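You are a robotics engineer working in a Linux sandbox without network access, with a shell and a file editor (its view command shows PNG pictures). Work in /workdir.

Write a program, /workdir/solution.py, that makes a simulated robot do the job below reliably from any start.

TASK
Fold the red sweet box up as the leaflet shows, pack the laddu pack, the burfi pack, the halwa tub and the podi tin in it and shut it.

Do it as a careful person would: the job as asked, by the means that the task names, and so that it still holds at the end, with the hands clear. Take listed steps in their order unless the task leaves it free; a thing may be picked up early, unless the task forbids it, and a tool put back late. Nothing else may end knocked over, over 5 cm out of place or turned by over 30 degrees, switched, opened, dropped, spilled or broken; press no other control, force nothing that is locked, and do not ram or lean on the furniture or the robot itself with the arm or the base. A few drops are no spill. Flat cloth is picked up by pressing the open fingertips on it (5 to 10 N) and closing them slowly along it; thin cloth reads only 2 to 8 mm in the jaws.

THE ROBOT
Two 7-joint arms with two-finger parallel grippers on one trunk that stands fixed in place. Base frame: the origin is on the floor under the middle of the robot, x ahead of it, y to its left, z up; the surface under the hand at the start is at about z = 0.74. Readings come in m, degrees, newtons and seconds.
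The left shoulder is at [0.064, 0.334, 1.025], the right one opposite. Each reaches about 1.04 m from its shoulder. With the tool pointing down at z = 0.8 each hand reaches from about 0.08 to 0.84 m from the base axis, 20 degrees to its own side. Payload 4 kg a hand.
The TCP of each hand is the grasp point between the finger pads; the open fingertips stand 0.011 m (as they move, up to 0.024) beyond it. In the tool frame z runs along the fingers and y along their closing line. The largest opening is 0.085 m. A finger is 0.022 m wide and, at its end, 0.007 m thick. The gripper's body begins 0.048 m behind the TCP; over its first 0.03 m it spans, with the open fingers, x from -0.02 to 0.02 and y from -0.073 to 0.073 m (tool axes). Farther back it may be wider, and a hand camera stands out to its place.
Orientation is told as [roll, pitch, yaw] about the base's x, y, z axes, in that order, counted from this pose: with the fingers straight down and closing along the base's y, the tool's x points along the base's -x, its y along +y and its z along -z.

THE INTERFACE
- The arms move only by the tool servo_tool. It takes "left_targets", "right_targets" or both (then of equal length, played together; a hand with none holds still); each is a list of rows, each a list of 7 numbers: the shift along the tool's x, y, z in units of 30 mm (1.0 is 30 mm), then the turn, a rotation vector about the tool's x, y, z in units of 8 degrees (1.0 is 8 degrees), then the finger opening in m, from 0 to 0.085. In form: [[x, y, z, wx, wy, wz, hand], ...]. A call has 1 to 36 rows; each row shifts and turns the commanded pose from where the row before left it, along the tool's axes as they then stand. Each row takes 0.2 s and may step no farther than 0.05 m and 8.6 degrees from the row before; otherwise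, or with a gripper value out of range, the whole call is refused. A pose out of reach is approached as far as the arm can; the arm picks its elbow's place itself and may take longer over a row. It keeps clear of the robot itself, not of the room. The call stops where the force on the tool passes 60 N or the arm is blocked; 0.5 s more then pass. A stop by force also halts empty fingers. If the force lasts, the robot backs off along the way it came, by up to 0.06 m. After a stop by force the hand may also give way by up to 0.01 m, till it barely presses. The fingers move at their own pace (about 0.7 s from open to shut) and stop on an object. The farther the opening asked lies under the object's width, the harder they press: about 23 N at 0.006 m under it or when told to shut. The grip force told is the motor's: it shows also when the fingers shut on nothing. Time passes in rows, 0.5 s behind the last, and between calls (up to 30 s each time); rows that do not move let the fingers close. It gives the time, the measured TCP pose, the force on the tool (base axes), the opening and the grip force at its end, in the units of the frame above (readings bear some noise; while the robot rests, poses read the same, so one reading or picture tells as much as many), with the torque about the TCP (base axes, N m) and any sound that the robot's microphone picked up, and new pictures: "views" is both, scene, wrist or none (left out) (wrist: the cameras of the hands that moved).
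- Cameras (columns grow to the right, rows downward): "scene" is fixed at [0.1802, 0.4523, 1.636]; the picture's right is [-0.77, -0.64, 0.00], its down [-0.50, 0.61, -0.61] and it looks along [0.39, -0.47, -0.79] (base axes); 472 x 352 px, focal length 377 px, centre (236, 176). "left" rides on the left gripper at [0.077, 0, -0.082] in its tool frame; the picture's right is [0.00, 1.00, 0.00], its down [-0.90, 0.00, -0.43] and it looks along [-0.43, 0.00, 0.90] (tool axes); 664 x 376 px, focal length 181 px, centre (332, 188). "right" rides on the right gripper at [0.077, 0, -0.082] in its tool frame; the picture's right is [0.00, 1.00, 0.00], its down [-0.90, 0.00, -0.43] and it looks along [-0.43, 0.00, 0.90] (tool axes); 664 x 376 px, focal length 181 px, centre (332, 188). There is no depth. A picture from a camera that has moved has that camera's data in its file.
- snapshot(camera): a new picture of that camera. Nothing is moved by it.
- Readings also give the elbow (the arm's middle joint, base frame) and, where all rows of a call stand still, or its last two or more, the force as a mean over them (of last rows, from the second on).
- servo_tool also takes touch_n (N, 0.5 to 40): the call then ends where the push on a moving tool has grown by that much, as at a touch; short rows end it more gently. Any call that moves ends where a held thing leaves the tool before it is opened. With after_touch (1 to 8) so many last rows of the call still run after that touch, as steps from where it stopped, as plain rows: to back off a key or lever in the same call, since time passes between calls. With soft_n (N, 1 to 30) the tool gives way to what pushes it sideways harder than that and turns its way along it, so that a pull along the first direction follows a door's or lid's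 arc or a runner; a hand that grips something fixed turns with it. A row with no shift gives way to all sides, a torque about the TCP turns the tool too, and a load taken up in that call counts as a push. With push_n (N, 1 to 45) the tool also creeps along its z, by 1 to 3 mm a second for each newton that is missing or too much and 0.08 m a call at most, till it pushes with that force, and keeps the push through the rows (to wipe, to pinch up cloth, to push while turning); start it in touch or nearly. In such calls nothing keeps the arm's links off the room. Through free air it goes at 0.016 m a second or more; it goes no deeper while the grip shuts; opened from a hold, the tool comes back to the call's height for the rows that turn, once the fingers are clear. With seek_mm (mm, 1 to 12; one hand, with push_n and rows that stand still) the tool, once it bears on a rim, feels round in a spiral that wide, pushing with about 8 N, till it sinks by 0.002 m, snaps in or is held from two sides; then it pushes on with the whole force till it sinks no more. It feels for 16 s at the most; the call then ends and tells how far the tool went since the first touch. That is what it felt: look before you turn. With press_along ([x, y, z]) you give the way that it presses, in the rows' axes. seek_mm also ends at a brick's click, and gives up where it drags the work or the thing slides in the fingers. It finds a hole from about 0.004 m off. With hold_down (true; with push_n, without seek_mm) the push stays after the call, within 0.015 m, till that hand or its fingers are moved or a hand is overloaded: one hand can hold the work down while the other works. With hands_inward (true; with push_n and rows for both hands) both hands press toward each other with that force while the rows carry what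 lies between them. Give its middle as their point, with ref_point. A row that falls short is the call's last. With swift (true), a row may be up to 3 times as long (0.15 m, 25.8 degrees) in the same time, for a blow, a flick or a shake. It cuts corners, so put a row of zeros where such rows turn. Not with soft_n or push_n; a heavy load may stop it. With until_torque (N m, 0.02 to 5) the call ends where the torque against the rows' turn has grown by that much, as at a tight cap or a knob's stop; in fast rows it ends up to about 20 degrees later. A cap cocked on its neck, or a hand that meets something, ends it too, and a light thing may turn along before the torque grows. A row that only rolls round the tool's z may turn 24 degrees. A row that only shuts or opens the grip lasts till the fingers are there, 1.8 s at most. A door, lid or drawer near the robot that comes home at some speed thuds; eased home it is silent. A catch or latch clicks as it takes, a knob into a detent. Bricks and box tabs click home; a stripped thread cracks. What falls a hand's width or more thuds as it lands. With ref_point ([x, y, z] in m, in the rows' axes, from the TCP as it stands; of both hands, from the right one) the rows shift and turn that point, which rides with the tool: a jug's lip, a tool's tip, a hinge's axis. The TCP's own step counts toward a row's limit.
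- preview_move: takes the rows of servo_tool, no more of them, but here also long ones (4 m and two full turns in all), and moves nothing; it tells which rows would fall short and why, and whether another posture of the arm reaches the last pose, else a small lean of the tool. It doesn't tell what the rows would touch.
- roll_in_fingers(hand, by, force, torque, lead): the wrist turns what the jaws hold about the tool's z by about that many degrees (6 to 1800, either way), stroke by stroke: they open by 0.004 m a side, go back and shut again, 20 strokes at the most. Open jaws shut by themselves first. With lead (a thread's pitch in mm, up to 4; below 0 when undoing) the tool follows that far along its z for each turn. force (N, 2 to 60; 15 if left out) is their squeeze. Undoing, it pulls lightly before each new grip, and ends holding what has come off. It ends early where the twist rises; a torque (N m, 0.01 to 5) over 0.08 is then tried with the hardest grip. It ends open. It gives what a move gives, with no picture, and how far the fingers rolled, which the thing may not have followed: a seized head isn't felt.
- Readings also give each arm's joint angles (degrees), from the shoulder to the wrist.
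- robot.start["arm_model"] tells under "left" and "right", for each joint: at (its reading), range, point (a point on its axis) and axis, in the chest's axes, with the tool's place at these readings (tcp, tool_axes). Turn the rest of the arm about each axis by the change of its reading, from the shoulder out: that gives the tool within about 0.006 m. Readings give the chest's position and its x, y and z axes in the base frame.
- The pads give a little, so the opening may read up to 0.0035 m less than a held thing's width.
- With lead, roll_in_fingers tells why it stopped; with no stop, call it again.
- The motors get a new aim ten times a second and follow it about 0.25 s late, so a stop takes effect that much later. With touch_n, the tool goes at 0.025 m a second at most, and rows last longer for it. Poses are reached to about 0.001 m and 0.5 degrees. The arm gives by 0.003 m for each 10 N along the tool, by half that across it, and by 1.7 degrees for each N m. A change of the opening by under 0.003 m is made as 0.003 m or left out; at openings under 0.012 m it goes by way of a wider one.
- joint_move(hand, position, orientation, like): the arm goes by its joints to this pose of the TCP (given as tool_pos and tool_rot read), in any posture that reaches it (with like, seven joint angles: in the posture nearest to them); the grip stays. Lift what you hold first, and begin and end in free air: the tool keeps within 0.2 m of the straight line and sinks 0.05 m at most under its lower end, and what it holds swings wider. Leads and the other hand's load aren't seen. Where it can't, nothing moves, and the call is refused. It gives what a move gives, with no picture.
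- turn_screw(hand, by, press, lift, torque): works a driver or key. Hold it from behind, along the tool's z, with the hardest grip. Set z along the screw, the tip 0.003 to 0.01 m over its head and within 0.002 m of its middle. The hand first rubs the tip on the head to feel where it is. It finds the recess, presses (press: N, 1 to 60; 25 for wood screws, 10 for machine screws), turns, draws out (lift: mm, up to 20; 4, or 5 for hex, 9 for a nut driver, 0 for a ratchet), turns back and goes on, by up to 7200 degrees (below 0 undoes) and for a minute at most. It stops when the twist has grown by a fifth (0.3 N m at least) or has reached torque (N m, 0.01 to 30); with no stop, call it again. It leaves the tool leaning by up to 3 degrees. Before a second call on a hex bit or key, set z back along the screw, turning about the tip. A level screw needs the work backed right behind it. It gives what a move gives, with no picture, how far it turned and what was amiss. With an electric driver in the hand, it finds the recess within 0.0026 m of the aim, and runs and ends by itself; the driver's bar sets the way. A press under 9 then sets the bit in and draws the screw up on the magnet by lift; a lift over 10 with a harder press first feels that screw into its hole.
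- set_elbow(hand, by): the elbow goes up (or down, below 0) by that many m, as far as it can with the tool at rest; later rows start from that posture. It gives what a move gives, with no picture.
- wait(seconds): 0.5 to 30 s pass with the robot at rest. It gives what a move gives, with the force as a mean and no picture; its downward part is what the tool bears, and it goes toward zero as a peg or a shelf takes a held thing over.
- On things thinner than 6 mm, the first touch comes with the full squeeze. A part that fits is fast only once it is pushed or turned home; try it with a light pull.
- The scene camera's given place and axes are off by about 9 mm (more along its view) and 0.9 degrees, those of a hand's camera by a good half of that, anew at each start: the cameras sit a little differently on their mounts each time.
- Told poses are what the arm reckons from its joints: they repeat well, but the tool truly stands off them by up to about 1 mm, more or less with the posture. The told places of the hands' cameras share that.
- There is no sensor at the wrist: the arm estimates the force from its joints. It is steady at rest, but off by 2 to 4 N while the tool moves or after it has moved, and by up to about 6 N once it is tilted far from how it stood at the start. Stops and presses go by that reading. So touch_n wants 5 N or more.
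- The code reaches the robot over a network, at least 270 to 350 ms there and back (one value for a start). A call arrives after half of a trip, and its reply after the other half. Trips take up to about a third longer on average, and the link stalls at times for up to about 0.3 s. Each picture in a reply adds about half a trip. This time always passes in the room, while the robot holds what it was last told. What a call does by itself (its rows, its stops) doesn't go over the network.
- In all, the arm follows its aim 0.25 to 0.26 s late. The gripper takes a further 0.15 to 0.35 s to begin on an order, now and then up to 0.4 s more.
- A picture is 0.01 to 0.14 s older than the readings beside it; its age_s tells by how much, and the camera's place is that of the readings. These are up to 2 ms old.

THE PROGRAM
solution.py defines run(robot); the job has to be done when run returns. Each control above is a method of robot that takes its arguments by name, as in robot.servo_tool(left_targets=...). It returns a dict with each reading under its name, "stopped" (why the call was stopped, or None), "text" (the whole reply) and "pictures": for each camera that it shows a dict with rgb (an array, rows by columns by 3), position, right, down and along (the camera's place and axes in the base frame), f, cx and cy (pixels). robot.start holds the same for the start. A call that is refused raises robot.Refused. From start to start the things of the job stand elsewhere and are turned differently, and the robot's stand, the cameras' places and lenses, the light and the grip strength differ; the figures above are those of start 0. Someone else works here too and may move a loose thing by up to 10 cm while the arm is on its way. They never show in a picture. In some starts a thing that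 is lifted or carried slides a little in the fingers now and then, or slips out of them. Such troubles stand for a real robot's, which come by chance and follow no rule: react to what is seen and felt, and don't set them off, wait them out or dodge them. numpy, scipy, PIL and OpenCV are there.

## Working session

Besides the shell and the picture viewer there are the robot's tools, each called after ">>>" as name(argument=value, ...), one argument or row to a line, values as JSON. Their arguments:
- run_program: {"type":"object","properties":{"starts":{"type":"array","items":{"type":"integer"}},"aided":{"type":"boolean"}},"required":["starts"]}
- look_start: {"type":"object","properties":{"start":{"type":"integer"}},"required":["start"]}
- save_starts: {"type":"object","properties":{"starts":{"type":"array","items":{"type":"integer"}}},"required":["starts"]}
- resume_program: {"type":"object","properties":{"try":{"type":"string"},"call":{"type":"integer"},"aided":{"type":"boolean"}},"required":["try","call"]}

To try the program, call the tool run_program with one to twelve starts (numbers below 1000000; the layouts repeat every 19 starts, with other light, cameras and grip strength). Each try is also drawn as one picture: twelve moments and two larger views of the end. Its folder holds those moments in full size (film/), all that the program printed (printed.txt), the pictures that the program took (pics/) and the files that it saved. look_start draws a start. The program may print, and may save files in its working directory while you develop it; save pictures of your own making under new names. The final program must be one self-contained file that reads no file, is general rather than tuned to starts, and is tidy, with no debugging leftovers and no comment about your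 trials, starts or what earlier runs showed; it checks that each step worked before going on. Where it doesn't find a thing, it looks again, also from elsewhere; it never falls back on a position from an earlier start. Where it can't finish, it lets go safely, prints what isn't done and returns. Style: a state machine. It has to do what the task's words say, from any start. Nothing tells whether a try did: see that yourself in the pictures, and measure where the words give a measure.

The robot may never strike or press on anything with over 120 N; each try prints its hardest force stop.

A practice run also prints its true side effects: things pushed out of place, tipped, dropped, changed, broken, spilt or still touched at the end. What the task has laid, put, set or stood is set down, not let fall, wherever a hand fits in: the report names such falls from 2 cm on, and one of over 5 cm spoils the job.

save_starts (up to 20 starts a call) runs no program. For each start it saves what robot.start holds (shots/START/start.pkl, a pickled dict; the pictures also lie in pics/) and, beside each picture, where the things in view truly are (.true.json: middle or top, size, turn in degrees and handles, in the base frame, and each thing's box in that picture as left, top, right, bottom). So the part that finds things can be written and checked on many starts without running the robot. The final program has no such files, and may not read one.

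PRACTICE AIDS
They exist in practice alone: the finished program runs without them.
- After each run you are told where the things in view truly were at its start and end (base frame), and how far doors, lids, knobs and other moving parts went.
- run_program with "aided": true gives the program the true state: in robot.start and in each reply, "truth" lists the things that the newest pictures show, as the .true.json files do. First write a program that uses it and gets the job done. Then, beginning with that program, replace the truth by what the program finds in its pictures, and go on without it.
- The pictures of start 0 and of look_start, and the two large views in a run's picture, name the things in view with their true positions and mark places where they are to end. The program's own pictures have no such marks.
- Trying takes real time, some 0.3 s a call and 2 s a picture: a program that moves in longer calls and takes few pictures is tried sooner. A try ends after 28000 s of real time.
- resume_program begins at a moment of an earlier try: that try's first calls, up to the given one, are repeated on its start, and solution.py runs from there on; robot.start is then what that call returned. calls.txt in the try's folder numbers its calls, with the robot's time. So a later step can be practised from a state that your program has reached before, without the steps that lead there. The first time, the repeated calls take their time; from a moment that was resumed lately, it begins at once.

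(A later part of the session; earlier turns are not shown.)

```bash
cd /workdir; ls; ls src work runs | head -150; cat src/mk.sh; wc -l src/*.py
```

```text
__pycache__
pics
runs
shots
solution.py
src
start0
work
runs:
002_start12
003_start2
004_start2
005_start2
006_start2
007_start2
008_start2
009_start2
010_start2
011_start12
012_start1
013_start1
014_start2
015_start2
016_start2
017_start2
018_start2
019_start2
020_start2
021_start2
022_start2
023_start2
024_start2
025_start2
026_start2
027_start2
028_start2
029_start2
030_start2
031_start2
032_start2
033_start2
034_start2
035_start2
036_start2
037_start2
038_start2
039_start2
040_start2
041_start2
042_start2
043_start2
044_start2
045_start2
046_start2
047_start2
048_start2
049_start2
050_start1
050_start2
050_start5
051_start13
051_start2
051_start6
052_start0
052_start14
052_start15
052_start17
052_start5
052_start8
053_start1
053_start10
053_start12
053_start14
053_start17
053_start18
053_start3
053_start5
053_start7
054_start0
054_start11
054_start12
054_start13
054_start14
054_start16
054_start17
054_start2
054_start4
054_start5
054_start6
054_start9

src:
core.py
dev.py
ed.py
job.py
mk.sh
model.py
old
old5
sight.py

work:
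close.png
dry.py
drylib.py
g1.py
g2.py
g3.py
g4.py
geo.py
grip.py
k1.py
latch.sh
leaf.png
lefts.png
lib.py
maps.png
ov.py
r1.png
rep.py
s.png
scan.py
scenes.png
sheet.py
src_051
src_053
sw.py
sw0.py
t1.py
t2.py
t3.py
t4.py
t5.py
v1.py
v2.py
v3.py
vis.py
#!/bin/bash
# mk.sh 'python lines' -> dev solution; mk.sh final -> plain
cd /workdir/src
if [ "$1" = final ]; then cat core.py model.py sight.py job.py > ../solution.py; else (cat core.py model.py sight.py job.py dev.py; echo "$1") > ../solution.py; fi
python3 -m py_compile ../solution.py && wc -l ../solution.py
  289 src/core.py
  130 src/dev.py
   11 src/ed.py
  751 src/job.py
   51 src/model.py
  386 src/sight.py
 1618 total
```

```bash
cd /workdir/src; cat core.py model.py
```

```text
import contextlib
import itertools
import math
import re
from collections import Counter, namedtuple
from functools import partial

import cv2
import numpy as np
from scipy.optimize import least_squares
from scipy.spatial.transform import Rotation

X, Y, Z = np.eye(3)
TOOL_DOWN = np.diag([-1.0, 1.0, -1.0])
HANDS = ("left", "right")
SIDE = {"left": 1, "right": -1}
SHOULDER, WRIST_TO_TCP = np.array([62.0, 332.0, 1025.0]), 309.0
OPEN = 85.0
TABLE = 740.0


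def vec(*values):
    return np.array(values, float)


def sind(angle):
    return np.sin(np.radians(angle))


def cosd(angle):
    return np.cos(np.radians(angle))


def wrap(angle):
    return (angle + 180.0) % 360.0 - 180.0


def turn(rotvec_deg):
    return Rotation.from_rotvec(np.asarray(rotvec_deg, float), degrees=True).as_matrix()


def tip_reach(opening):
    """How far the fingertips stand beyond the TCP at this opening."""
    link = 57.15
    swing = sind(-5.85) + opening / 2 / link
    return 24.0 - link * (cosd(5.85) - math.sqrt(1 - swing * swing))


def attitude_matrix(attitude):
    """Tool axes for (yaw, lean of the wrist toward +x, lean toward +y), in degrees."""
    yaw, lean_x, lean_y = attitude
    return turn((-lean_y, lean_x, 0)) @ turn(Z * yaw) @ TOOL_DOWN


def matrix_attitude(axes):
    up = -axes[:, 2]
    side = math.hypot(up[0], up[1])
    lean = up[:2] * math.degrees(math.atan2(side, up[2])) / max(side, 1e-9)
    flat = turn((-lean[1], lean[0], 0)).T @ axes @ TOOL_DOWN
    return vec(math.degrees(math.atan2(flat[1, 0], flat[0, 0])), *lean)


def arc(centre, out, radius, angle):
    """The point at this angle above the level direction out, as seen from the centre."""
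    return vec(*centre) + radius * vec(out[0] * cosd(angle), out[1] * cosd(angle), sind(angle))


class Frame:
    """An upright frame: origin in base mm, yaw in degrees."""

    def __init__(self, x, y, z, yaw):
        self.origin, self.yaw = vec(x, y, z), yaw
        self.axes = turn(Z * yaw)

    def to_base(self, points):
        return np.asarray(points, float) @ self.axes.T + self.origin

    def to_local(self, points):
        return (np.asarray(points, float) - self.origin) @ self.axes

    def attitude(self, attitude):
        return vec(attitude[0] + self.yaw, *(self.axes[:2, :2] @ np.asarray(attitude[1:], float)))

    def way(self, point, attitude=None, opening=None, speed=None, spot=(0, 0)):
        """The waypoint that puts this spot of the fingertips' plane at a point of the frame."""
        if attitude is None:
            return Way(self.to_base(point), None, opening, speed)
        tip = vec(*point) - attitude_matrix(attitude) @ vec(*spot, 0)
        return Way(self.to_base(tip), self.attitude(attitude), opening, speed)


# A waypoint of the point between the fingertips; None keeps the value before. Speed is in mm a row.
Way = namedtuple("Way", "tip attitude opening speed", defaults=(None,) * 4)
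STILL = Way()


def pause(rows):
    return [STILL] * rows


class Setback(Exception):
    """A step has not gone as planned."""


class Chain:
    """The joints of one arm."""

    def __init__(self, start, hand):
        model = start["arm_model"][hand]
        self.side, self.rest = SIDE[hand], vec(*model["at"])
        self.points = 1000 * (np.array(model["point"]) + start["chest position"])
        self.axes = np.array(model["axis"])
        self.place = 1000 * (vec(*model["tcp"]) + start["chest position"])
        self.tool = np.array(model["tool_axes"]).T

    def forward(self, joints):
        place, tool = self.place, self.tool
        for point, axis, angle in zip(self.points[::-1], self.axes[::-1], (joints - self.rest)[::-1]):
            swing = turn(axis * angle)
            place, tool = swing @ (place - point) + point, swing @ tool
        return place, tool

    def posture(self, place, attitude):
        """The joint angles for this pose of the TCP with the elbow upright."""
        axes = attitude_matrix(attitude)
        wrist = place - axes[:, 2] * WRIST_TO_TCP
        bearing = math.degrees(math.atan2(wrist[1] - self.side * SHOULDER[1], wrist[0] - SHOULDER[0]))

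        def misses(free):
            at, tool = self.forward(np.insert(free, 2, 0.0))
            return np.append(at - place, 200 * (tool - axes))

        seed = [-self.side * bearing, 30, 100, 0, 50, self.side * (180 + bearing - attitude[0])]
        bounds = [-180, -30, 0, -360, 0, -720], [180, 126, 180, 360, 180, 720]
        return wrap(np.insert(least_squares(misses, seed, bounds=bounds).x, 2, 0.0))


def comfort(hand, way):
    """How far, in about mm, an arm in this pose is from the ends of its reach and of its wrist's roll."""
    wrist = way.tip - attitude_matrix(way.attitude)[:, 2] * (WRIST_TO_TCP + 20) - SHOULDER * (1, SIDE[hand], 1)
    roll = wrap(180 + math.degrees(math.atan2(wrist[1], wrist[0])) - way.attitude[0])
    return min(np.linalg.norm(wrist) - 270, 700 - np.linalg.norm(wrist), 3 * (160 - abs(roll)), 220 - SIDE[hand] * wrist[1])


class Arms:
    """Turns waypoints into servo rows and keeps track of each hand's commanded pose."""

    ROW_SHIFT, ROW_TURN, MAX_ROWS = 47.0, 8.3, 36

    def __init__(self, robot):
        self.robot = robot
        self.reading = dict(robot.start)
        self.chains = {hand: Chain(robot.start, hand) for hand in HANDS}
        self.clicks = 0
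        self.aim = {}
        for hand in HANDS:
            self.resync(hand, opening=self.gap(hand))

    def note(self, reply):
        self.reading.update(reply)
        self.clicks += reply["text"].count("click")

    def gap(self, hand):
        return min(OPEN, max(0.0, 1000 * self.reading[hand + "_opening"]))

    def pose(self, hand):
        axes = Rotation.from_euler("xyz", self.reading[hand + "_tool_rot"], degrees=True).as_matrix()
        return 1000 * vec(*self.reading[hand + "_tool_pos"]), axes @ TOOL_DOWN

    def tip(self, hand, spot=(0, 0)):
        """Where this spot of the fingertips' plane is."""
        place, axes = self.pose(hand)
        return place + axes @ vec(*spot, tip_reach(self.gap(hand)))

    def resync(self, hand, opening=None):
        """Takes the measured pose as the commanded one."""
        place, axes = self.pose(hand)
        opening = self.aim[hand].opening if opening is None else opening
        self.aim[hand] = Way(place + axes[:, 2] * tip_reach(opening), matrix_attitude(axes), opening)

    def _steps(self, old, path):
        """Cuts a path into waypoints, one for each row."""
        steps = []
        for way in path:
            new = Way(*(a if b is None else np.asarray(b, float) for a, b in zip(old[:3], way)))
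            new = new._replace(attitude=old.attitude + wrap(new.attitude - old.attitude))
            shift, swing = np.linalg.norm(new.tip - old.tip), np.linalg.norm(new.attitude - old.attitude)
            grow = abs(tip_reach(new.opening) - tip_reach(old.opening))
            count = math.ceil(max(1, shift / (way.speed or self.ROW_SHIFT), swing / self.ROW_TURN,
                                  (shift + grow + 0.42 * swing) / self.ROW_SHIFT))
            steps += [Way(*(a + (b - a) * i / count for a, b in zip(old[:3], new))) for i in range(1, count + 1)]
            old = new
        return steps

    @staticmethod
    def _rows(start, steps):
        rows = []
        for old, new in zip([start] + steps, steps):
            axes, new_axes = attitude_matrix(old.attitude), attitude_matrix(new.attitude)
            shift = new.tip - new_axes[:, 2] * tip_reach(new.opening) - old.tip + axes[:, 2] * tip_reach(old.opening)
            swing = Rotation.from_matrix(axes.T @ new_axes).as_rotvec(degrees=True)
            opening = min(OPEN, max(0.0, float(new.opening)))
            rows.append([*map(float, axes.T @ shift / 30), *map(float, swing / 8), opening / 1000])
        return rows

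    def go(self, hand, *path, laden=False, **options):
        """Plays a path and tells whether a touch ended it. Any other mishap is a setback."""
        steps = self._steps(self.aim[hand], path)
        while steps:
            part = steps[:self.MAX_ROWS]
            self.note(self.robot.servo_tool(**{hand + "_targets": self._rows(self.aim[hand], part)}, **options))
            stopped, text = self.reading["stopped"], self.reading["text"]
            row = re.search(r"stopped in row (\d+)", text)
            played = min(int(row[1]), len(part)) if row else len(part)
            wanted = self.aim[hand] = part[played - 1]
            steps = steps[played:]
            if stopped or "out of reach" in text or "push_n" in options:
                self.resync(hand)
                steps = self._steps(self.aim[hand], steps)
            if stopped and "as much as was asked" in text:
                return True
            if stopped and (laden or "left the tool" not in text):
                raise Setback(f"the {hand} hand was stopped: {stopped}")
            if "out of reach" in text and np.linalg.norm(self.aim[hand].tip - wanted.tip) > 12:
                raise Setback(f"the {hand} hand cannot reach")
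        return False

    def reach(self, hand, *path):
        """Follows a path that ends in free air, and corrects the hand's pose there."""
        goal = self._steps(self.aim[hand], path)[-1]
        self.go(hand, *path)
        self._correct(hand, goal)

    def _correct(self, hand, goal):
        for _ in range(3):
            aimed = self.aim[hand]
            self.resync(hand)
            if (np.linalg.norm(self.aim[hand].tip - goal.tip) < 1.3 and abs(aimed.opening - goal.opening) < 0.1
                    and np.linalg.norm(wrap(self.aim[hand].attitude - goal.attitude)) < 1.0):
                self.aim[hand] = aimed
                return
            self.go(hand, goal, STILL)

    def travel(self, hand, way):
        """Goes by the joints to a pose in free air, where the elbow then stands upright."""
        axes = attitude_matrix(way.attitude)
        place = way.tip - axes[:, 2] * tip_reach(way.opening)
        posture, now = self.chains[hand].posture(place, way.attitude), self.reading[hand + "_joint angles"]
        if np.abs(posture - now).max() > 12:
            angles = Rotation.from_matrix(axes @ TOOL_DOWN).as_euler("xyz", degrees=True)
            try:
                self.note(self.robot.joint_move(hand=hand, position=(place / 1000).tolist(), orientation=angles.tolist(),
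                                                like=posture.tolist()))
            except self.robot.Refused:
                halfway = matrix_attitude(self.chains[hand].forward((posture + now) / 2)[1])
                self.go(hand, Way((self.aim[hand].tip + way.tip) / 2, halfway), way, STILL)
            self.resync(hand)
            if self.reading["stopped"]:
                raise Setback(f"the {hand} arm was stopped: {self.reading['stopped']}")
        self._correct(hand, way)

    def shift(self, hand, offset, speed=None):
        """The waypoint that lies this far from the hand's commanded pose."""
        return Way(self.aim[hand].tip + offset, speed=speed)

    def feel(self, hand, goal, within, newtons, **options):
        """Moves toward a waypoint and tells whether the fingers met something.

        The force is only an estimate, so a touch that is not within this distance of the waypoint is tried again, harder.
        """
        for force in (newtons, newtons + 2, newtons + 4):
            if not self.go(hand, goal, touch_n=force, **options):
                return False
            if np.linalg.norm(self.aim[hand].tip - goal.tip) < within:
                break
        return True

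    def press(self, hand, newtons, *path, **options):
        """Presses straight down with this force, along the path."""
        down = attitude_matrix(self.aim[hand].attitude).T @ -Z
        self.go(hand, *path, push_n=newtons, press_along=list(map(float, down)), **options)

    def grip(self, hand, opening):
        """Sets the jaws and gives the gap that they then have."""
        self.go(hand, Way(opening=opening), *pause(4))
        return self.gap(hand)

    def wait(self, seconds):
        self.note(self.robot.wait(seconds=seconds))


# ---------------------------------------------------------------- the box
# Box frame: origin under the middle of the base, u toward the lid, v to the left. All sizes in mm.
# The pale cut edge on top of the front wall hides a lip of red on either face.
CARD, LIP = 2.8, 2.0
# A panel's outline in the flat blank, the panel that it hangs on, a point of their crease and the way out from it.
Panel = namedtuple("Panel", "outline parent crease out")


def _panels():
    def whole(half):
        return [*half, *((u, -v) for u, v in half[::-1])]

    panels = {
        "base": Panel(whole([(-59, 98.5), (59, 98.5)]), None, None, None),
        "front": Panel(whole([(-59, 95.5), (-114, 95.5), (-114, 11.5), (-106, 7.5), (-102.5, 0)]), "base", (-59, 0), (-1, 0)),
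        "back": Panel(whole([(59, 95.5), (114, 95.5)]), "base", (59, 0), (1, 0)),
        "lid": Panel(whole([(114, 87), (228, 87)]), "back", (114, 0), (1, 0)),
        "tuck": Panel(whole([(228, 82.5), (256, 82.5), (269, 77.5), (276.5, 66)]), "lid", (228, 0), (1, 0)),
    }
    for hand, side in SIDE.items():
        def add(name, outline, parent, crease):
            panels[f"{hand} {name}"] = Panel([(u, side * v) for u, v in outline], parent, (0, side * crease), (0, side))

        ear = [(62, 95), (111.5, 95), (109.5, 124), (96.5, 149), (67, 149), (62, 144)]
        add("front ear", [(-u, v) for u, v in ear], "front", 95)
        add("back ear", ear, "back", 95)
        add("outer", [(-60, 98.5), (60, 98.5), (60, 153.5), (-60, 153.5)], "base", 98.5)
        add("top", [(-56, 153.5), (56, 153.5), (56, 160), (-56, 160)], f"{hand} outer", 153.5)
        add("inner", [(-56, 160), (56, 160), (53, 212), (-53, 212)], f"{hand} top", 160)
        add("wing", [(116, 87), (222, 87), (205.5, 133), (168, 133), (146, 123), (124, 106)], "lid", 87)
    return panels


PANELS = _panels()
LATCHED = {"front ear": 90.0, "back ear": 90.0, "outer": 90.0, "top": 92.0, "inner": 88.0}


def placements(angles):
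    """For each panel the rotation and shift that take a point of the flat blank to its folded place."""
    placed = {}
    for name, panel in PANELS.items():
        if panel.parent is None:
            placed[name] = np.eye(3), np.zeros(3)
            continue
        fold = turn(np.cross(vec(*panel.out, 0), Z) * angles.get(name, 0.0))
        crease = vec(*panel.crease, CARD / 2)
        axes, shift = placed[panel.parent]
        placed[name] = axes @ fold, axes @ (crease - fold @ crease) + shift
    return placed
```

```bash
cd /workdir/src; cat sight.py
```

```text
# ---------------------------------------------------------------- seeing
def gripper_hulls(place, axes, opening):
    """Convex sets of points that enclose a gripper."""
    def block(half_x, ys, height):
        return [(x, y, tip_reach(opening) - height) for x in (-half_x, half_x) for y in ys]

    half, hulls = opening / 2, []
    for side in (1, -1):
        knuckle = block(22, (side * (half - 3), side * (half + 36)), 38)
        hulls.append(block(13, (side * (half - 2), side * (half + 10)), -3) + knuckle)
        hulls.append(knuckle + block(22, (0, side * 76), 80 - half) + block(22, (0, side * 70), 100))
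    hulls.append(block(44, (-44, 44), 92) + block(44, (-44, 44), 330))
    return [np.array(hull) @ axes.T + place for hull in hulls]


class Camera:
    """A hand's camera. Its mount is how far it is off its told pose: shift (mm) and turn (degrees) in its own axes."""

    def __init__(self):
        self.mount = np.zeros(6)


class View:
    """A picture, with its colours sorted and the grippers masked out."""

    NEAR = 15.0

    def __init__(self, picture, camera, hulls=()):
        self.camera, self.rgb = camera, picture["rgb"].astype(np.float32)
        self.told_place = 1000 * np.array(picture["position"], float)
        self.told_axes = np.array([picture["right"], picture["down"], picture["along"]], float)
        self.focal, self.centre = picture["f"], vec(picture["cx"], picture["cy"]) - 0.5
        self.settle()
        red, green, blue = self.rgb.transpose(2, 0, 1)
        self.light = red + green + blue
        self.redness = (red - 2 * green + blue) / (self.light + 30)
        self.warmth = (red - blue) / (self.light + 30)
        self.clear = self.cover(hulls, convex=True) == 0
        self.wood = self.clear & (self.warmth > 0.13) & (abs(self.redness) < 0.1) & (self.light > 90)
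        pale = (self.redness < 0.11) & (self.light > 300)
        self.card = self.clear * np.select([self.redness > 0.2, self.wood, pale], [1.0, -1.0, -0.3]).astype(np.float32)

    def settle(self):
        """Takes up the camera's mount."""
        self.place = self.told_place + self.camera.mount[:3] @ self.told_axes
        self.axes = turn(self.camera.mount[3:]) @ self.told_axes

    def depth(self, points):
        return (points - self.place) @ self.axes[2]

    def project(self, points):
        seen = (points - self.place) @ self.axes.T
        return self.centre + self.focal * seen[..., :2] / np.maximum(seen[..., 2:], 1.0)

    def land(self, pixels, height):
        """Where the rays through these pixels meet the level plane at this height."""
        rays = np.insert((np.asarray(pixels, float) - self.centre) / self.focal, 2, 1.0, axis=-1) @ self.axes
        return self.place + rays * (height - self.place[2]) / np.minimum(rays[..., 2:], -1e-3)

    @staticmethod
    def sample(layer, pixels):
        """The layer's values at a table of pixels; zero outside the picture."""
        pixels = np.clip(pixels, -9, 9999).astype(np.float32)
        return cv2.remap(layer.astype(np.float32, copy=False), pixels[..., 0], pixels[..., 1], cv2.INTER_LINEAR)

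    def cover(self, shapes, convex=False):
        """The mask of the pixels that these polygons, or convex sets of points, cover."""
        mask = np.zeros(self.light.shape, np.uint8)
        for points in shapes:
            ahead = self.depth(points) - self.NEAR
            if (ahead <= 0).all():
                continue
            if (ahead <= 0).any():
                pairs = (itertools.combinations(range(len(points)), 2) if convex
                         else ((i, (i + 1) % len(points)) for i in range(len(points))))
                kept = [points[ahead > 0]] if convex else []
                for i, j in pairs:
                    if ahead[i] > 0 and not convex:
                        kept.append(points[i])
                    if (ahead[i] > 0) != (ahead[j] > 0):
                        kept.append(points[i] + (points[j] - points[i]) * ahead[i] / (ahead[i] - ahead[j]))
                points = np.vstack(kept)
            corners = np.round(self.project(points) * 8).astype(np.int32)
            cv2.fillPoly(mask, [cv2.convexHull(corners) if convex else corners], 1, shift=3)
        return mask


def _rim(outline, spacing=5.0):
    """Points along a panel's outline, and the way out of the panel at each."""
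    corners = np.array(outline, float)
    edges = np.roll(corners, -1, axis=0) - corners
    sense = np.sign((corners[:, 0] * edges[:, 1] - corners[:, 1] * edges[:, 0]).sum())
    points, ways = [], []
    for corner, edge in zip(corners, edges):
        length = np.linalg.norm(edge)
        count = int(length / spacing) or int(length > 1)
        points += [(*(corner + edge * (i + 0.5) / count), 0) for i in range(count)]
        ways += [vec(edge[1], -edge[0], 0) * sense / length for _ in range(count)]
    return np.array(points), np.array(ways)


RIMS = {name: _rim(panel.outline) for name, panel in PANELS.items()}


class Box:
    """What is known of the box: its place on the table and how far each crease is bent."""

    POSE = ("x", "y", "yaw")

    def __init__(self, **values):
        self.values = {**dict.fromkeys((*self.POSE, *PANELS), 0.0), **values}

    def __getitem__(self, name):
        return self.values[name]

    def but(self, values):
        return Box(**{**self.values, **values})

    @property
    def frame(self):
        return Frame(self["x"], self["y"], TABLE, self["yaw"])

    def latched(self, hand):
        return self[f"{hand} outer"] > 78 and self[f"{hand} top"] > 70

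    def locked(self):
        """The angles of the creases that the latched side walls keep."""
        angles = {f"{hand} {part}": angle for hand in HANDS if self.latched(hand) for part, angle in LATCHED.items()}
        return {**angles, "front": 89.0, "back": 90.0} if all(map(self.latched, HANDS)) else angles

    def holds(self, point):
        return (np.abs(self.frame.to_local(point)[:2]) < (50, 80)).all()

    def placed(self):
        frame = self.frame
        return {name: (frame.axes @ axes, frame.to_base(shift)) for name, (axes, shift) in placements(self.values).items()}

    @staticmethod
    def _face(view, axes, shift, lip=0.0):
        """The offset in the flat blank of a panel's face that looks toward the camera."""
        return Z * (CARD + lip if (view.place - shift) @ axes[:, 2] > CARD / 2 else -lip)

    def mask(self, view, placed):
        return view.cover((np.insert(np.array(PANELS[name].outline, float), 2, 0, axis=1)
                           + self._face(view, axes, shift)) @ axes.T + shift for name, (axes, shift) in placed.items())

    def agreement(self, views):
        """How much more card than table the box covers in the views."""
        placed = self.placed()
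        return sum(cv2.sumElems(view.card * self.mask(view, placed))[0] for view in views)

    def likeliest(self, views, guesses):
        """The box with that one of the sets of values which suits the views best."""
        return max((self.but(guess) for guess in ({}, *guesses)), key=lambda box: box.agreement(views))

    def trace_ear(self, views, name):
        """An ear's angle, from the pale line that its cut top edge draws on the red card; 0 if it still sticks out."""
        corners = np.insert(np.array(PANELS[name].outline[1:3], float), 2, CARD / 2, axis=1)
        edge, scores = np.linspace(*corners, 16)[4:], {}
        for angle, wall in itertools.product(np.arange(20.0, 100), (-3, -1.5, 0, 1.5, 3)):
            parent = PANELS[name].parent
            axes, shift = self.but({name: angle, parent: self[parent] + wall}).placed()[name]
            scores[angle, wall] = 0
            for view in views:
                line = view.project(edge @ axes.T + shift)
                across = (line[-1] - line[0])[::-1] * (1, -1) / np.linalg.norm(line[-1] - line[0])
                band = line + across * vec(-4, 0, 4)[:, None, None]
                before, on, after = view.sample(view.redness, band)
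                scores[angle, wall] += np.mean((np.minimum(before, after) - on).clip(0) * view.sample(view.clear, band)[1])
        best = max(scores, key=scores.get)
        traced, flat = (self.but({name: angle}).agreement(views) for angle in (best[0], 0.0))
        return float(best[0]) if scores[best] > 0.08 and traced > flat else 0.0

    def search(self, views, shift, swing):
        """The box at the place, up to this shift and turn away, where it lies best on the card in the views."""
        points = np.vstack([(RIMS[name][0][::3] - depth * RIMS[name][1][::3]) @ axes.T + offset
                            for name, (axes, offset) in placements(self.values).items() for depth in (3, 20)])
        layers = [cv2.GaussianBlur(view.card, (0, 0), 3) for view in views]

        def candidates(box, shift, step, swing, swing_step):
            grid = np.arange(-shift, shift + 1, step)
            places = vec(box["x"], box["y"], TABLE) + [(x, y, 0) for x in grid for y in grid]
            boxes = []
            for yaw in box["yaw"] + np.arange(-swing, swing + 1, swing_step):
                spots = places[:, None] + points @ turn(Z * yaw).T
                score = sum(view.sample(layer, view.project(spots)).sum(axis=1) for view, layer in zip(views, layers))
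                boxes.append(box.but(dict(zip(self.POSE, (*places[score.argmax(), :2], wrap(yaw))))))
            return sorted(boxes, key=lambda box: -box.agreement(views))

        return max((candidates(box, 16, 4, 7.5, 2.5)[0] for box in candidates(self, shift, 20, swing, 10)[:6]),
                   key=lambda box: box.agreement(views))

    def edges(self, view, reach):
        """Looks, up to so many pixels to each side of the box's outline, for where the card ends.

        Returns for each point of the outline its panel, its place in the flat blank, the normal in the picture,
        and the pixel of the edge; that is not a number where there is none.
        """
        placed = self.placed()
        names = np.concatenate([[i] * len(RIMS[name][0]) for i, name in enumerate(PANELS)])
        flat = [RIMS[name][0] + self._face(view, *placed[name], LIP * (name == "front")) for name in PANELS]
        points, outs, alongs = (np.vstack([(spots + step(RIMS[name][1])) @ placed[name][0].T + placed[name][1]
                                           for name, spots in zip(PANELS, flat)])
                                for step in (np.zeros_like, np.array, lambda way: np.cross(Z, way)))
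        pixels = view.project(points)
        normals = (view.project(alongs) - pixels)[:, ::-1] * (1, -1)
        normals /= np.linalg.norm(normals, axis=1, keepdims=True) + 1e-9
        normals *= np.sign(((view.project(outs) - pixels) * normals).sum(axis=1, keepdims=True))
        offsets = np.arange(-reach - 2, reach + 2.1, 0.5)
        lines = pixels[:, None] + normals[:, None] * offsets[:, None]
        axes, shift = placed["front"]
        lip = view.cover([np.array([(-114, 99, -LIP), (-114, 99, CARD + LIP), (-114, -99, CARD + LIP), (-114, -99, -LIP)]) @ axes.T + shift])
        covered = view.sample(self.mask(view, placed) > lip * (self["front"] > 50), pixels[:, None] + normals[:, None] * vec(-3, -1.5, 2, 3.5)[:, None])
        keep = ((view.depth(points) > 2 * view.NEAR) & (view.sample(view.clear, lines).min(axis=1) > 0.99)
                & (covered[:, :2].min(axis=1) > 0.5) & (covered[:, 2:].max(axis=1) < 0.5))
        profile = view.sample(view.redness, lines)
        fall = profile[:, :-4] - profile[:, 4:]
        ends = (profile[:, :-4] > 0.18) & (profile[:, 4:] < 0.18)
        peak = np.argmax((fall * ends / (1 + (offsets[2:-2] / reach) ** 2))[:, 2:-2], axis=1) + 2
        rows = np.arange(len(peak))[:, None]
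        around = profile[rows, peak[:, None] + np.arange(-2, 7)]
        inside, outside = around[:, :2].mean(axis=1), around[:, -2:].mean(axis=1)
        width = np.clip((around - outside[:, None]) / np.maximum(inside - outside, 1e-3)[:, None], 0, 1).sum(axis=1)
        found = pixels + normals * (offsets[peak - 2] + (width - 0.5) / 2)[:, None]
        found[(inside - outside < 0.13) | ~ends[rows[:, 0], peak]] = np.nan
        return names[keep], np.vstack(flat)[keep], normals[keep], found[keep]

    def misses(self, views, edges):
        """How many pixels the outline lies off the edges that were found; pixels count less from close by."""
        axes, shifts = map(np.array, zip(*self.placed().values()))
        misses = []
        for view, (names, flat, normals, found) in zip(views, edges):
            points = np.einsum("nij,nj->ni", axes[names], flat) + shifts[names]
            misses.append(((view.project(points) - found) * normals).sum(axis=1) * np.minimum(1, view.depth(points) / 220))
        return np.concatenate(misses)

    def fit(self, views, creases=(), cameras=()):
        """Fits the pose, these creases and these cameras' mounts. Returns the box and which points of its outline fit."""
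        free = [*self.POSE, *creases]
        prior = np.concatenate([[self[name] for name in free], np.zeros(6 * len(cameras))])
        spread = vec(50, 50, 20, *[6] * len(creases), *[4, 4, 8, 0.5, 0.5, 0.5] * len(cameras))

        def adopt(numbers):
            for camera, mount in zip(cameras, numbers[len(free):].reshape(-1, 6)):
                camera.mount = mount
            for view in views if cameras else ():
                view.settle()
            return self.but(dict(zip(free, map(float, numbers))))

        def residuals(numbers):
            misses = np.nan_to_num(adopt(numbers).misses(views, edges))
            return np.append(misses * weights, (numbers - prior) / spread)

        numbers = np.concatenate([prior[:len(free)], *(camera.mount for camera in cameras)])
        for reach in (9, 6, 4, 3, 3):
            edges = [adopt(numbers).edges(view, reach) for view in views]
            for _ in range(2):
                weights = 1 / np.sqrt(1 + (np.nan_to_num(adopt(numbers).misses(views, edges)) * 4 / reach) ** 2)
                now = residuals(numbers)
                slopes = np.array([residuals(numbers + step) - now for step in np.eye(len(numbers)) * 0.01]).T / 0.01
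                numbers = numbers - np.linalg.lstsq(slopes, now, rcond=None)[0]
        box = adopt(numbers)
        return box, np.abs(box.misses(views, [box.edges(view, 3) for view in views])) < 1.2


# Sizes, hue and saturation ranges, the seat in the box, and how deep and with what lean the fingers take it.
Sweet = namedtuple("Sweet", "name length width height hue saturation seat depth lean")
TRAY, TRAY_RADIUS = 8.0, 120.0
SWEETS = (
    Sweet("laddu pack", 64, 40, 20, (34, 62), (0.42, 1.1), (-22.5, 39), 9, -6),
    Sweet("burfi pack", 64, 40, 20, (-35, 11), (0.15, 0.46), (-22.5, -39), 9, -6),
    Sweet("halwa tub", 48, 48, 21, (13, 34), (0.42, 1.1), (26.5, 30), 14, -20),
    Sweet("podi tin", 48, 48, 21, (88, 165), (0.18, 1.1), (26.5, -30), 14, -20),
)


def level_grid(centre, reach, cell, height):
    steps = np.arange(-reach, reach + 1, cell)
    return np.insert(np.stack(np.meshgrid(steps, steps, indexing="ij"), axis=-1) + centre[:2], 2, height, axis=-1).astype(float)


def sweet_colour(view, sweet):
    """The patches of a view that have this sweet's colour, labels filled in.

    Orange must be stronger or purer than the wood, and the blends along the edges of other things do not count.
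    """
    hue, saturation, value = cv2.cvtColor(view.rgb / 255, cv2.COLOR_RGB2HSV).transpose(2, 0, 1)
    hue, chroma = wrap(hue), saturation * value

    def tinted(kind):
        (first, last), (low, high) = kind.hue, kind.saturation
        mask = view.clear & (value > 0.2) & (first < hue) & (hue < last) & (low < saturation) & (saturation < high)
        if view.wood.any() and first < np.median(hue[view.wood]) < last:
            mask &= chroma / np.percentile(chroma[view.wood], 80) + 1.5 * (saturation - np.percentile(saturation[view.wood], 80)) > 1.27
        return mask.astype(np.uint8)

    own = tinted(sweet)
    for other in SWEETS:
        if other is not sweet:
            own[cv2.dilate(cv2.erode(tinted(other), np.ones((3, 3))), np.ones((7, 7))) > 0] = 0
    around = np.zeros_like(own)
    for patch in map(cv2.convexHull, cv2.findContours(own, cv2.RETR_EXTERNAL, cv2.CHAIN_APPROX_SIMPLE)[0]):
        left, top, width, height = cv2.boundingRect(patch)
        if max(width, height) < 150 and own[top:top + height, left:left + width].sum() > 0.2 * cv2.contourArea(patch):
            cv2.fillConvexPoly(around, patch, 1)
    return (own | around & (saturation < 0.35) & ~view.wood).astype(np.float32)


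def sweet_rim(sweet):
    """Points round a sweet's outline."""
    if sweet.length == sweet.width:
        return np.array([(cosd(angle), sind(angle), 0) for angle in range(0, 360, 15)]) * sweet.width / 2
    return _rim(np.array([(1, 1), (-1, 1), (-1, -1), (1, -1)]) * (sweet.length, sweet.width) / 2, 2.0)[0]


def floor_under(views, frame, sweet):
    """The height that a sweet stands on, told by what lies around it: the tray, the table or the box's card."""
    ring = frame.to_base([[((sweet.length / 2 + 12) * cosd(angle), (sweet.width / 2 + 12) * sind(angle), 0)
                           for angle in range(0, 360, 10)]])
    votes = sum(vec(*(view.sample(layer, view.project(ring)).sum()
                      for layer in (view.clear & ~view.wood & (view.card < 0), view.wood, view.card > 0))) for view in views)
    return TABLE + (TRAY, 0, CARD)[votes.argmax()]


def find_sweet(views, sweet, around, reach):
    """The frame under a sweet that stands within reach of this place, or None."""
    colours = [sweet_colour(view, sweet) for view in views]
    cells = level_grid(around, reach + 60, 2, around[2] + sweet.height)
    seen = sum(view.sample(view.clear, view.project(cells)) for view in views)
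    chart = sum(view.sample(colour, view.project(cells)) for view, colour in zip(views, colours)) / np.maximum(seen, 1)
    contrast = cv2.blur(chart, (29, 29)) - cv2.blur(chart, (57, 57)) * 1.5
    contrast[np.abs(cells - around)[..., :2].max(axis=-1) > reach] = -1
    guess = cells.reshape(-1, 3)[contrast.argmax()]
    round_one = sweet.length == sweet.width
    body = np.vstack([sweet_rim(sweet) + Z * height for height in (0, sweet.height)])

    def covered(numbers, floor, grow=1.0):
        points = Frame(*numbers[:2], floor, numbers[2]).to_base(body * (grow, grow, 1))
        masks = [view.cover([points], convex=True) for view in views]
        return vec(sum(cv2.sumElems(mask * colour)[0] for mask, colour in zip(masks, colours)), sum(map(cv2.countNonZero, masks)))

    def filled(numbers, floor):
        inside, area = covered(numbers, floor)
        return inside - 0.3 * area

    def settle(numbers, floor, steps, axes):
        for step, axis in itertools.product(steps, np.eye(3)[:axes]):
            numbers = max((numbers + axis * step * k for k in (0, -1, 1)), key=lambda trial: filled(trial, floor))
        return numbers

    numbers = max((settle(vec(*guess[:2], yaw), around[2], (8, 8, 4, 2), 2) for yaw in range(0, 1 if round_one else 180, 20)),
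                  key=lambda trial: filled(trial, around[2]))
    floor = floor_under(views, Frame(*numbers[:2], around[2], numbers[2]), sweet)
    numbers = settle(numbers, floor, (4, 4, 2, 2, 1, 1, 0.5), 2 if round_one else 3)
    (inside, area), (nearby, _) = covered(numbers, floor), covered(numbers, floor, 1.4)
    return Frame(*numbers[:2], floor, numbers[2]) if inside > 0.25 * area + 20 and inside > 0.75 * nearby else None


class Layout:
    """The free part of the table: between its front edge, the leaflet behind and the tray on the right."""

    CELL = 5

    def __init__(self, views, box, sweets):
        self.cells = level_grid(vec(450, 0), 600, self.CELL, TABLE)
        free = np.zeros(self.cells.shape[:2], np.uint8)
        for view in views:
            ground = view.wood | view.clear & (box.mask(view, box.placed()) > 0)
            free |= (view.sample(ground, view.project(self.cells)) > 0.5) & (view.depth(self.cells) > 100)
        free = cv2.morphologyEx(cv2.morphologyEx(free, cv2.MORPH_OPEN, np.ones((3, 3))), cv2.MORPH_CLOSE, np.ones((3, 3)))
        _, parts, stats, _ = cv2.connectedComponentsWithStats(free, connectivity=4)
        free = parts == 1 + stats[1:, cv2.CC_STAT_AREA].argmax()
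        xs, ys = self.cells[:, 0, 0], self.cells[0, :, 1]
        self.edge = np.median(xs[free[:, (0 < ys) & (ys < 300)].argmax(axis=0)])
        # The sweets stand on the diagonals of the square tray.
        first, second = max(itertools.combinations((frame.origin for frame in sweets), 2), key=lambda pair: math.dist(*pair))
        centre = (first + second) / 2
        self.tray = centre[1] + TRAY_RADIUS * np.abs(first - second).max() / math.dist(first, second)
        blocked = self.cells[~free & (self.cells[..., 0] > self.edge + 300)]
        self.behind = blocked[np.linalg.norm(blocked - centre, axis=1) > TRAY_RADIUS + 15]

    def limit(self, low, high):
        """How far ahead the table is free between these two y."""
        return self.behind[(low < self.behind[:, 1]) & (self.behind[:, 1] < high), 0].min(initial=850)
```

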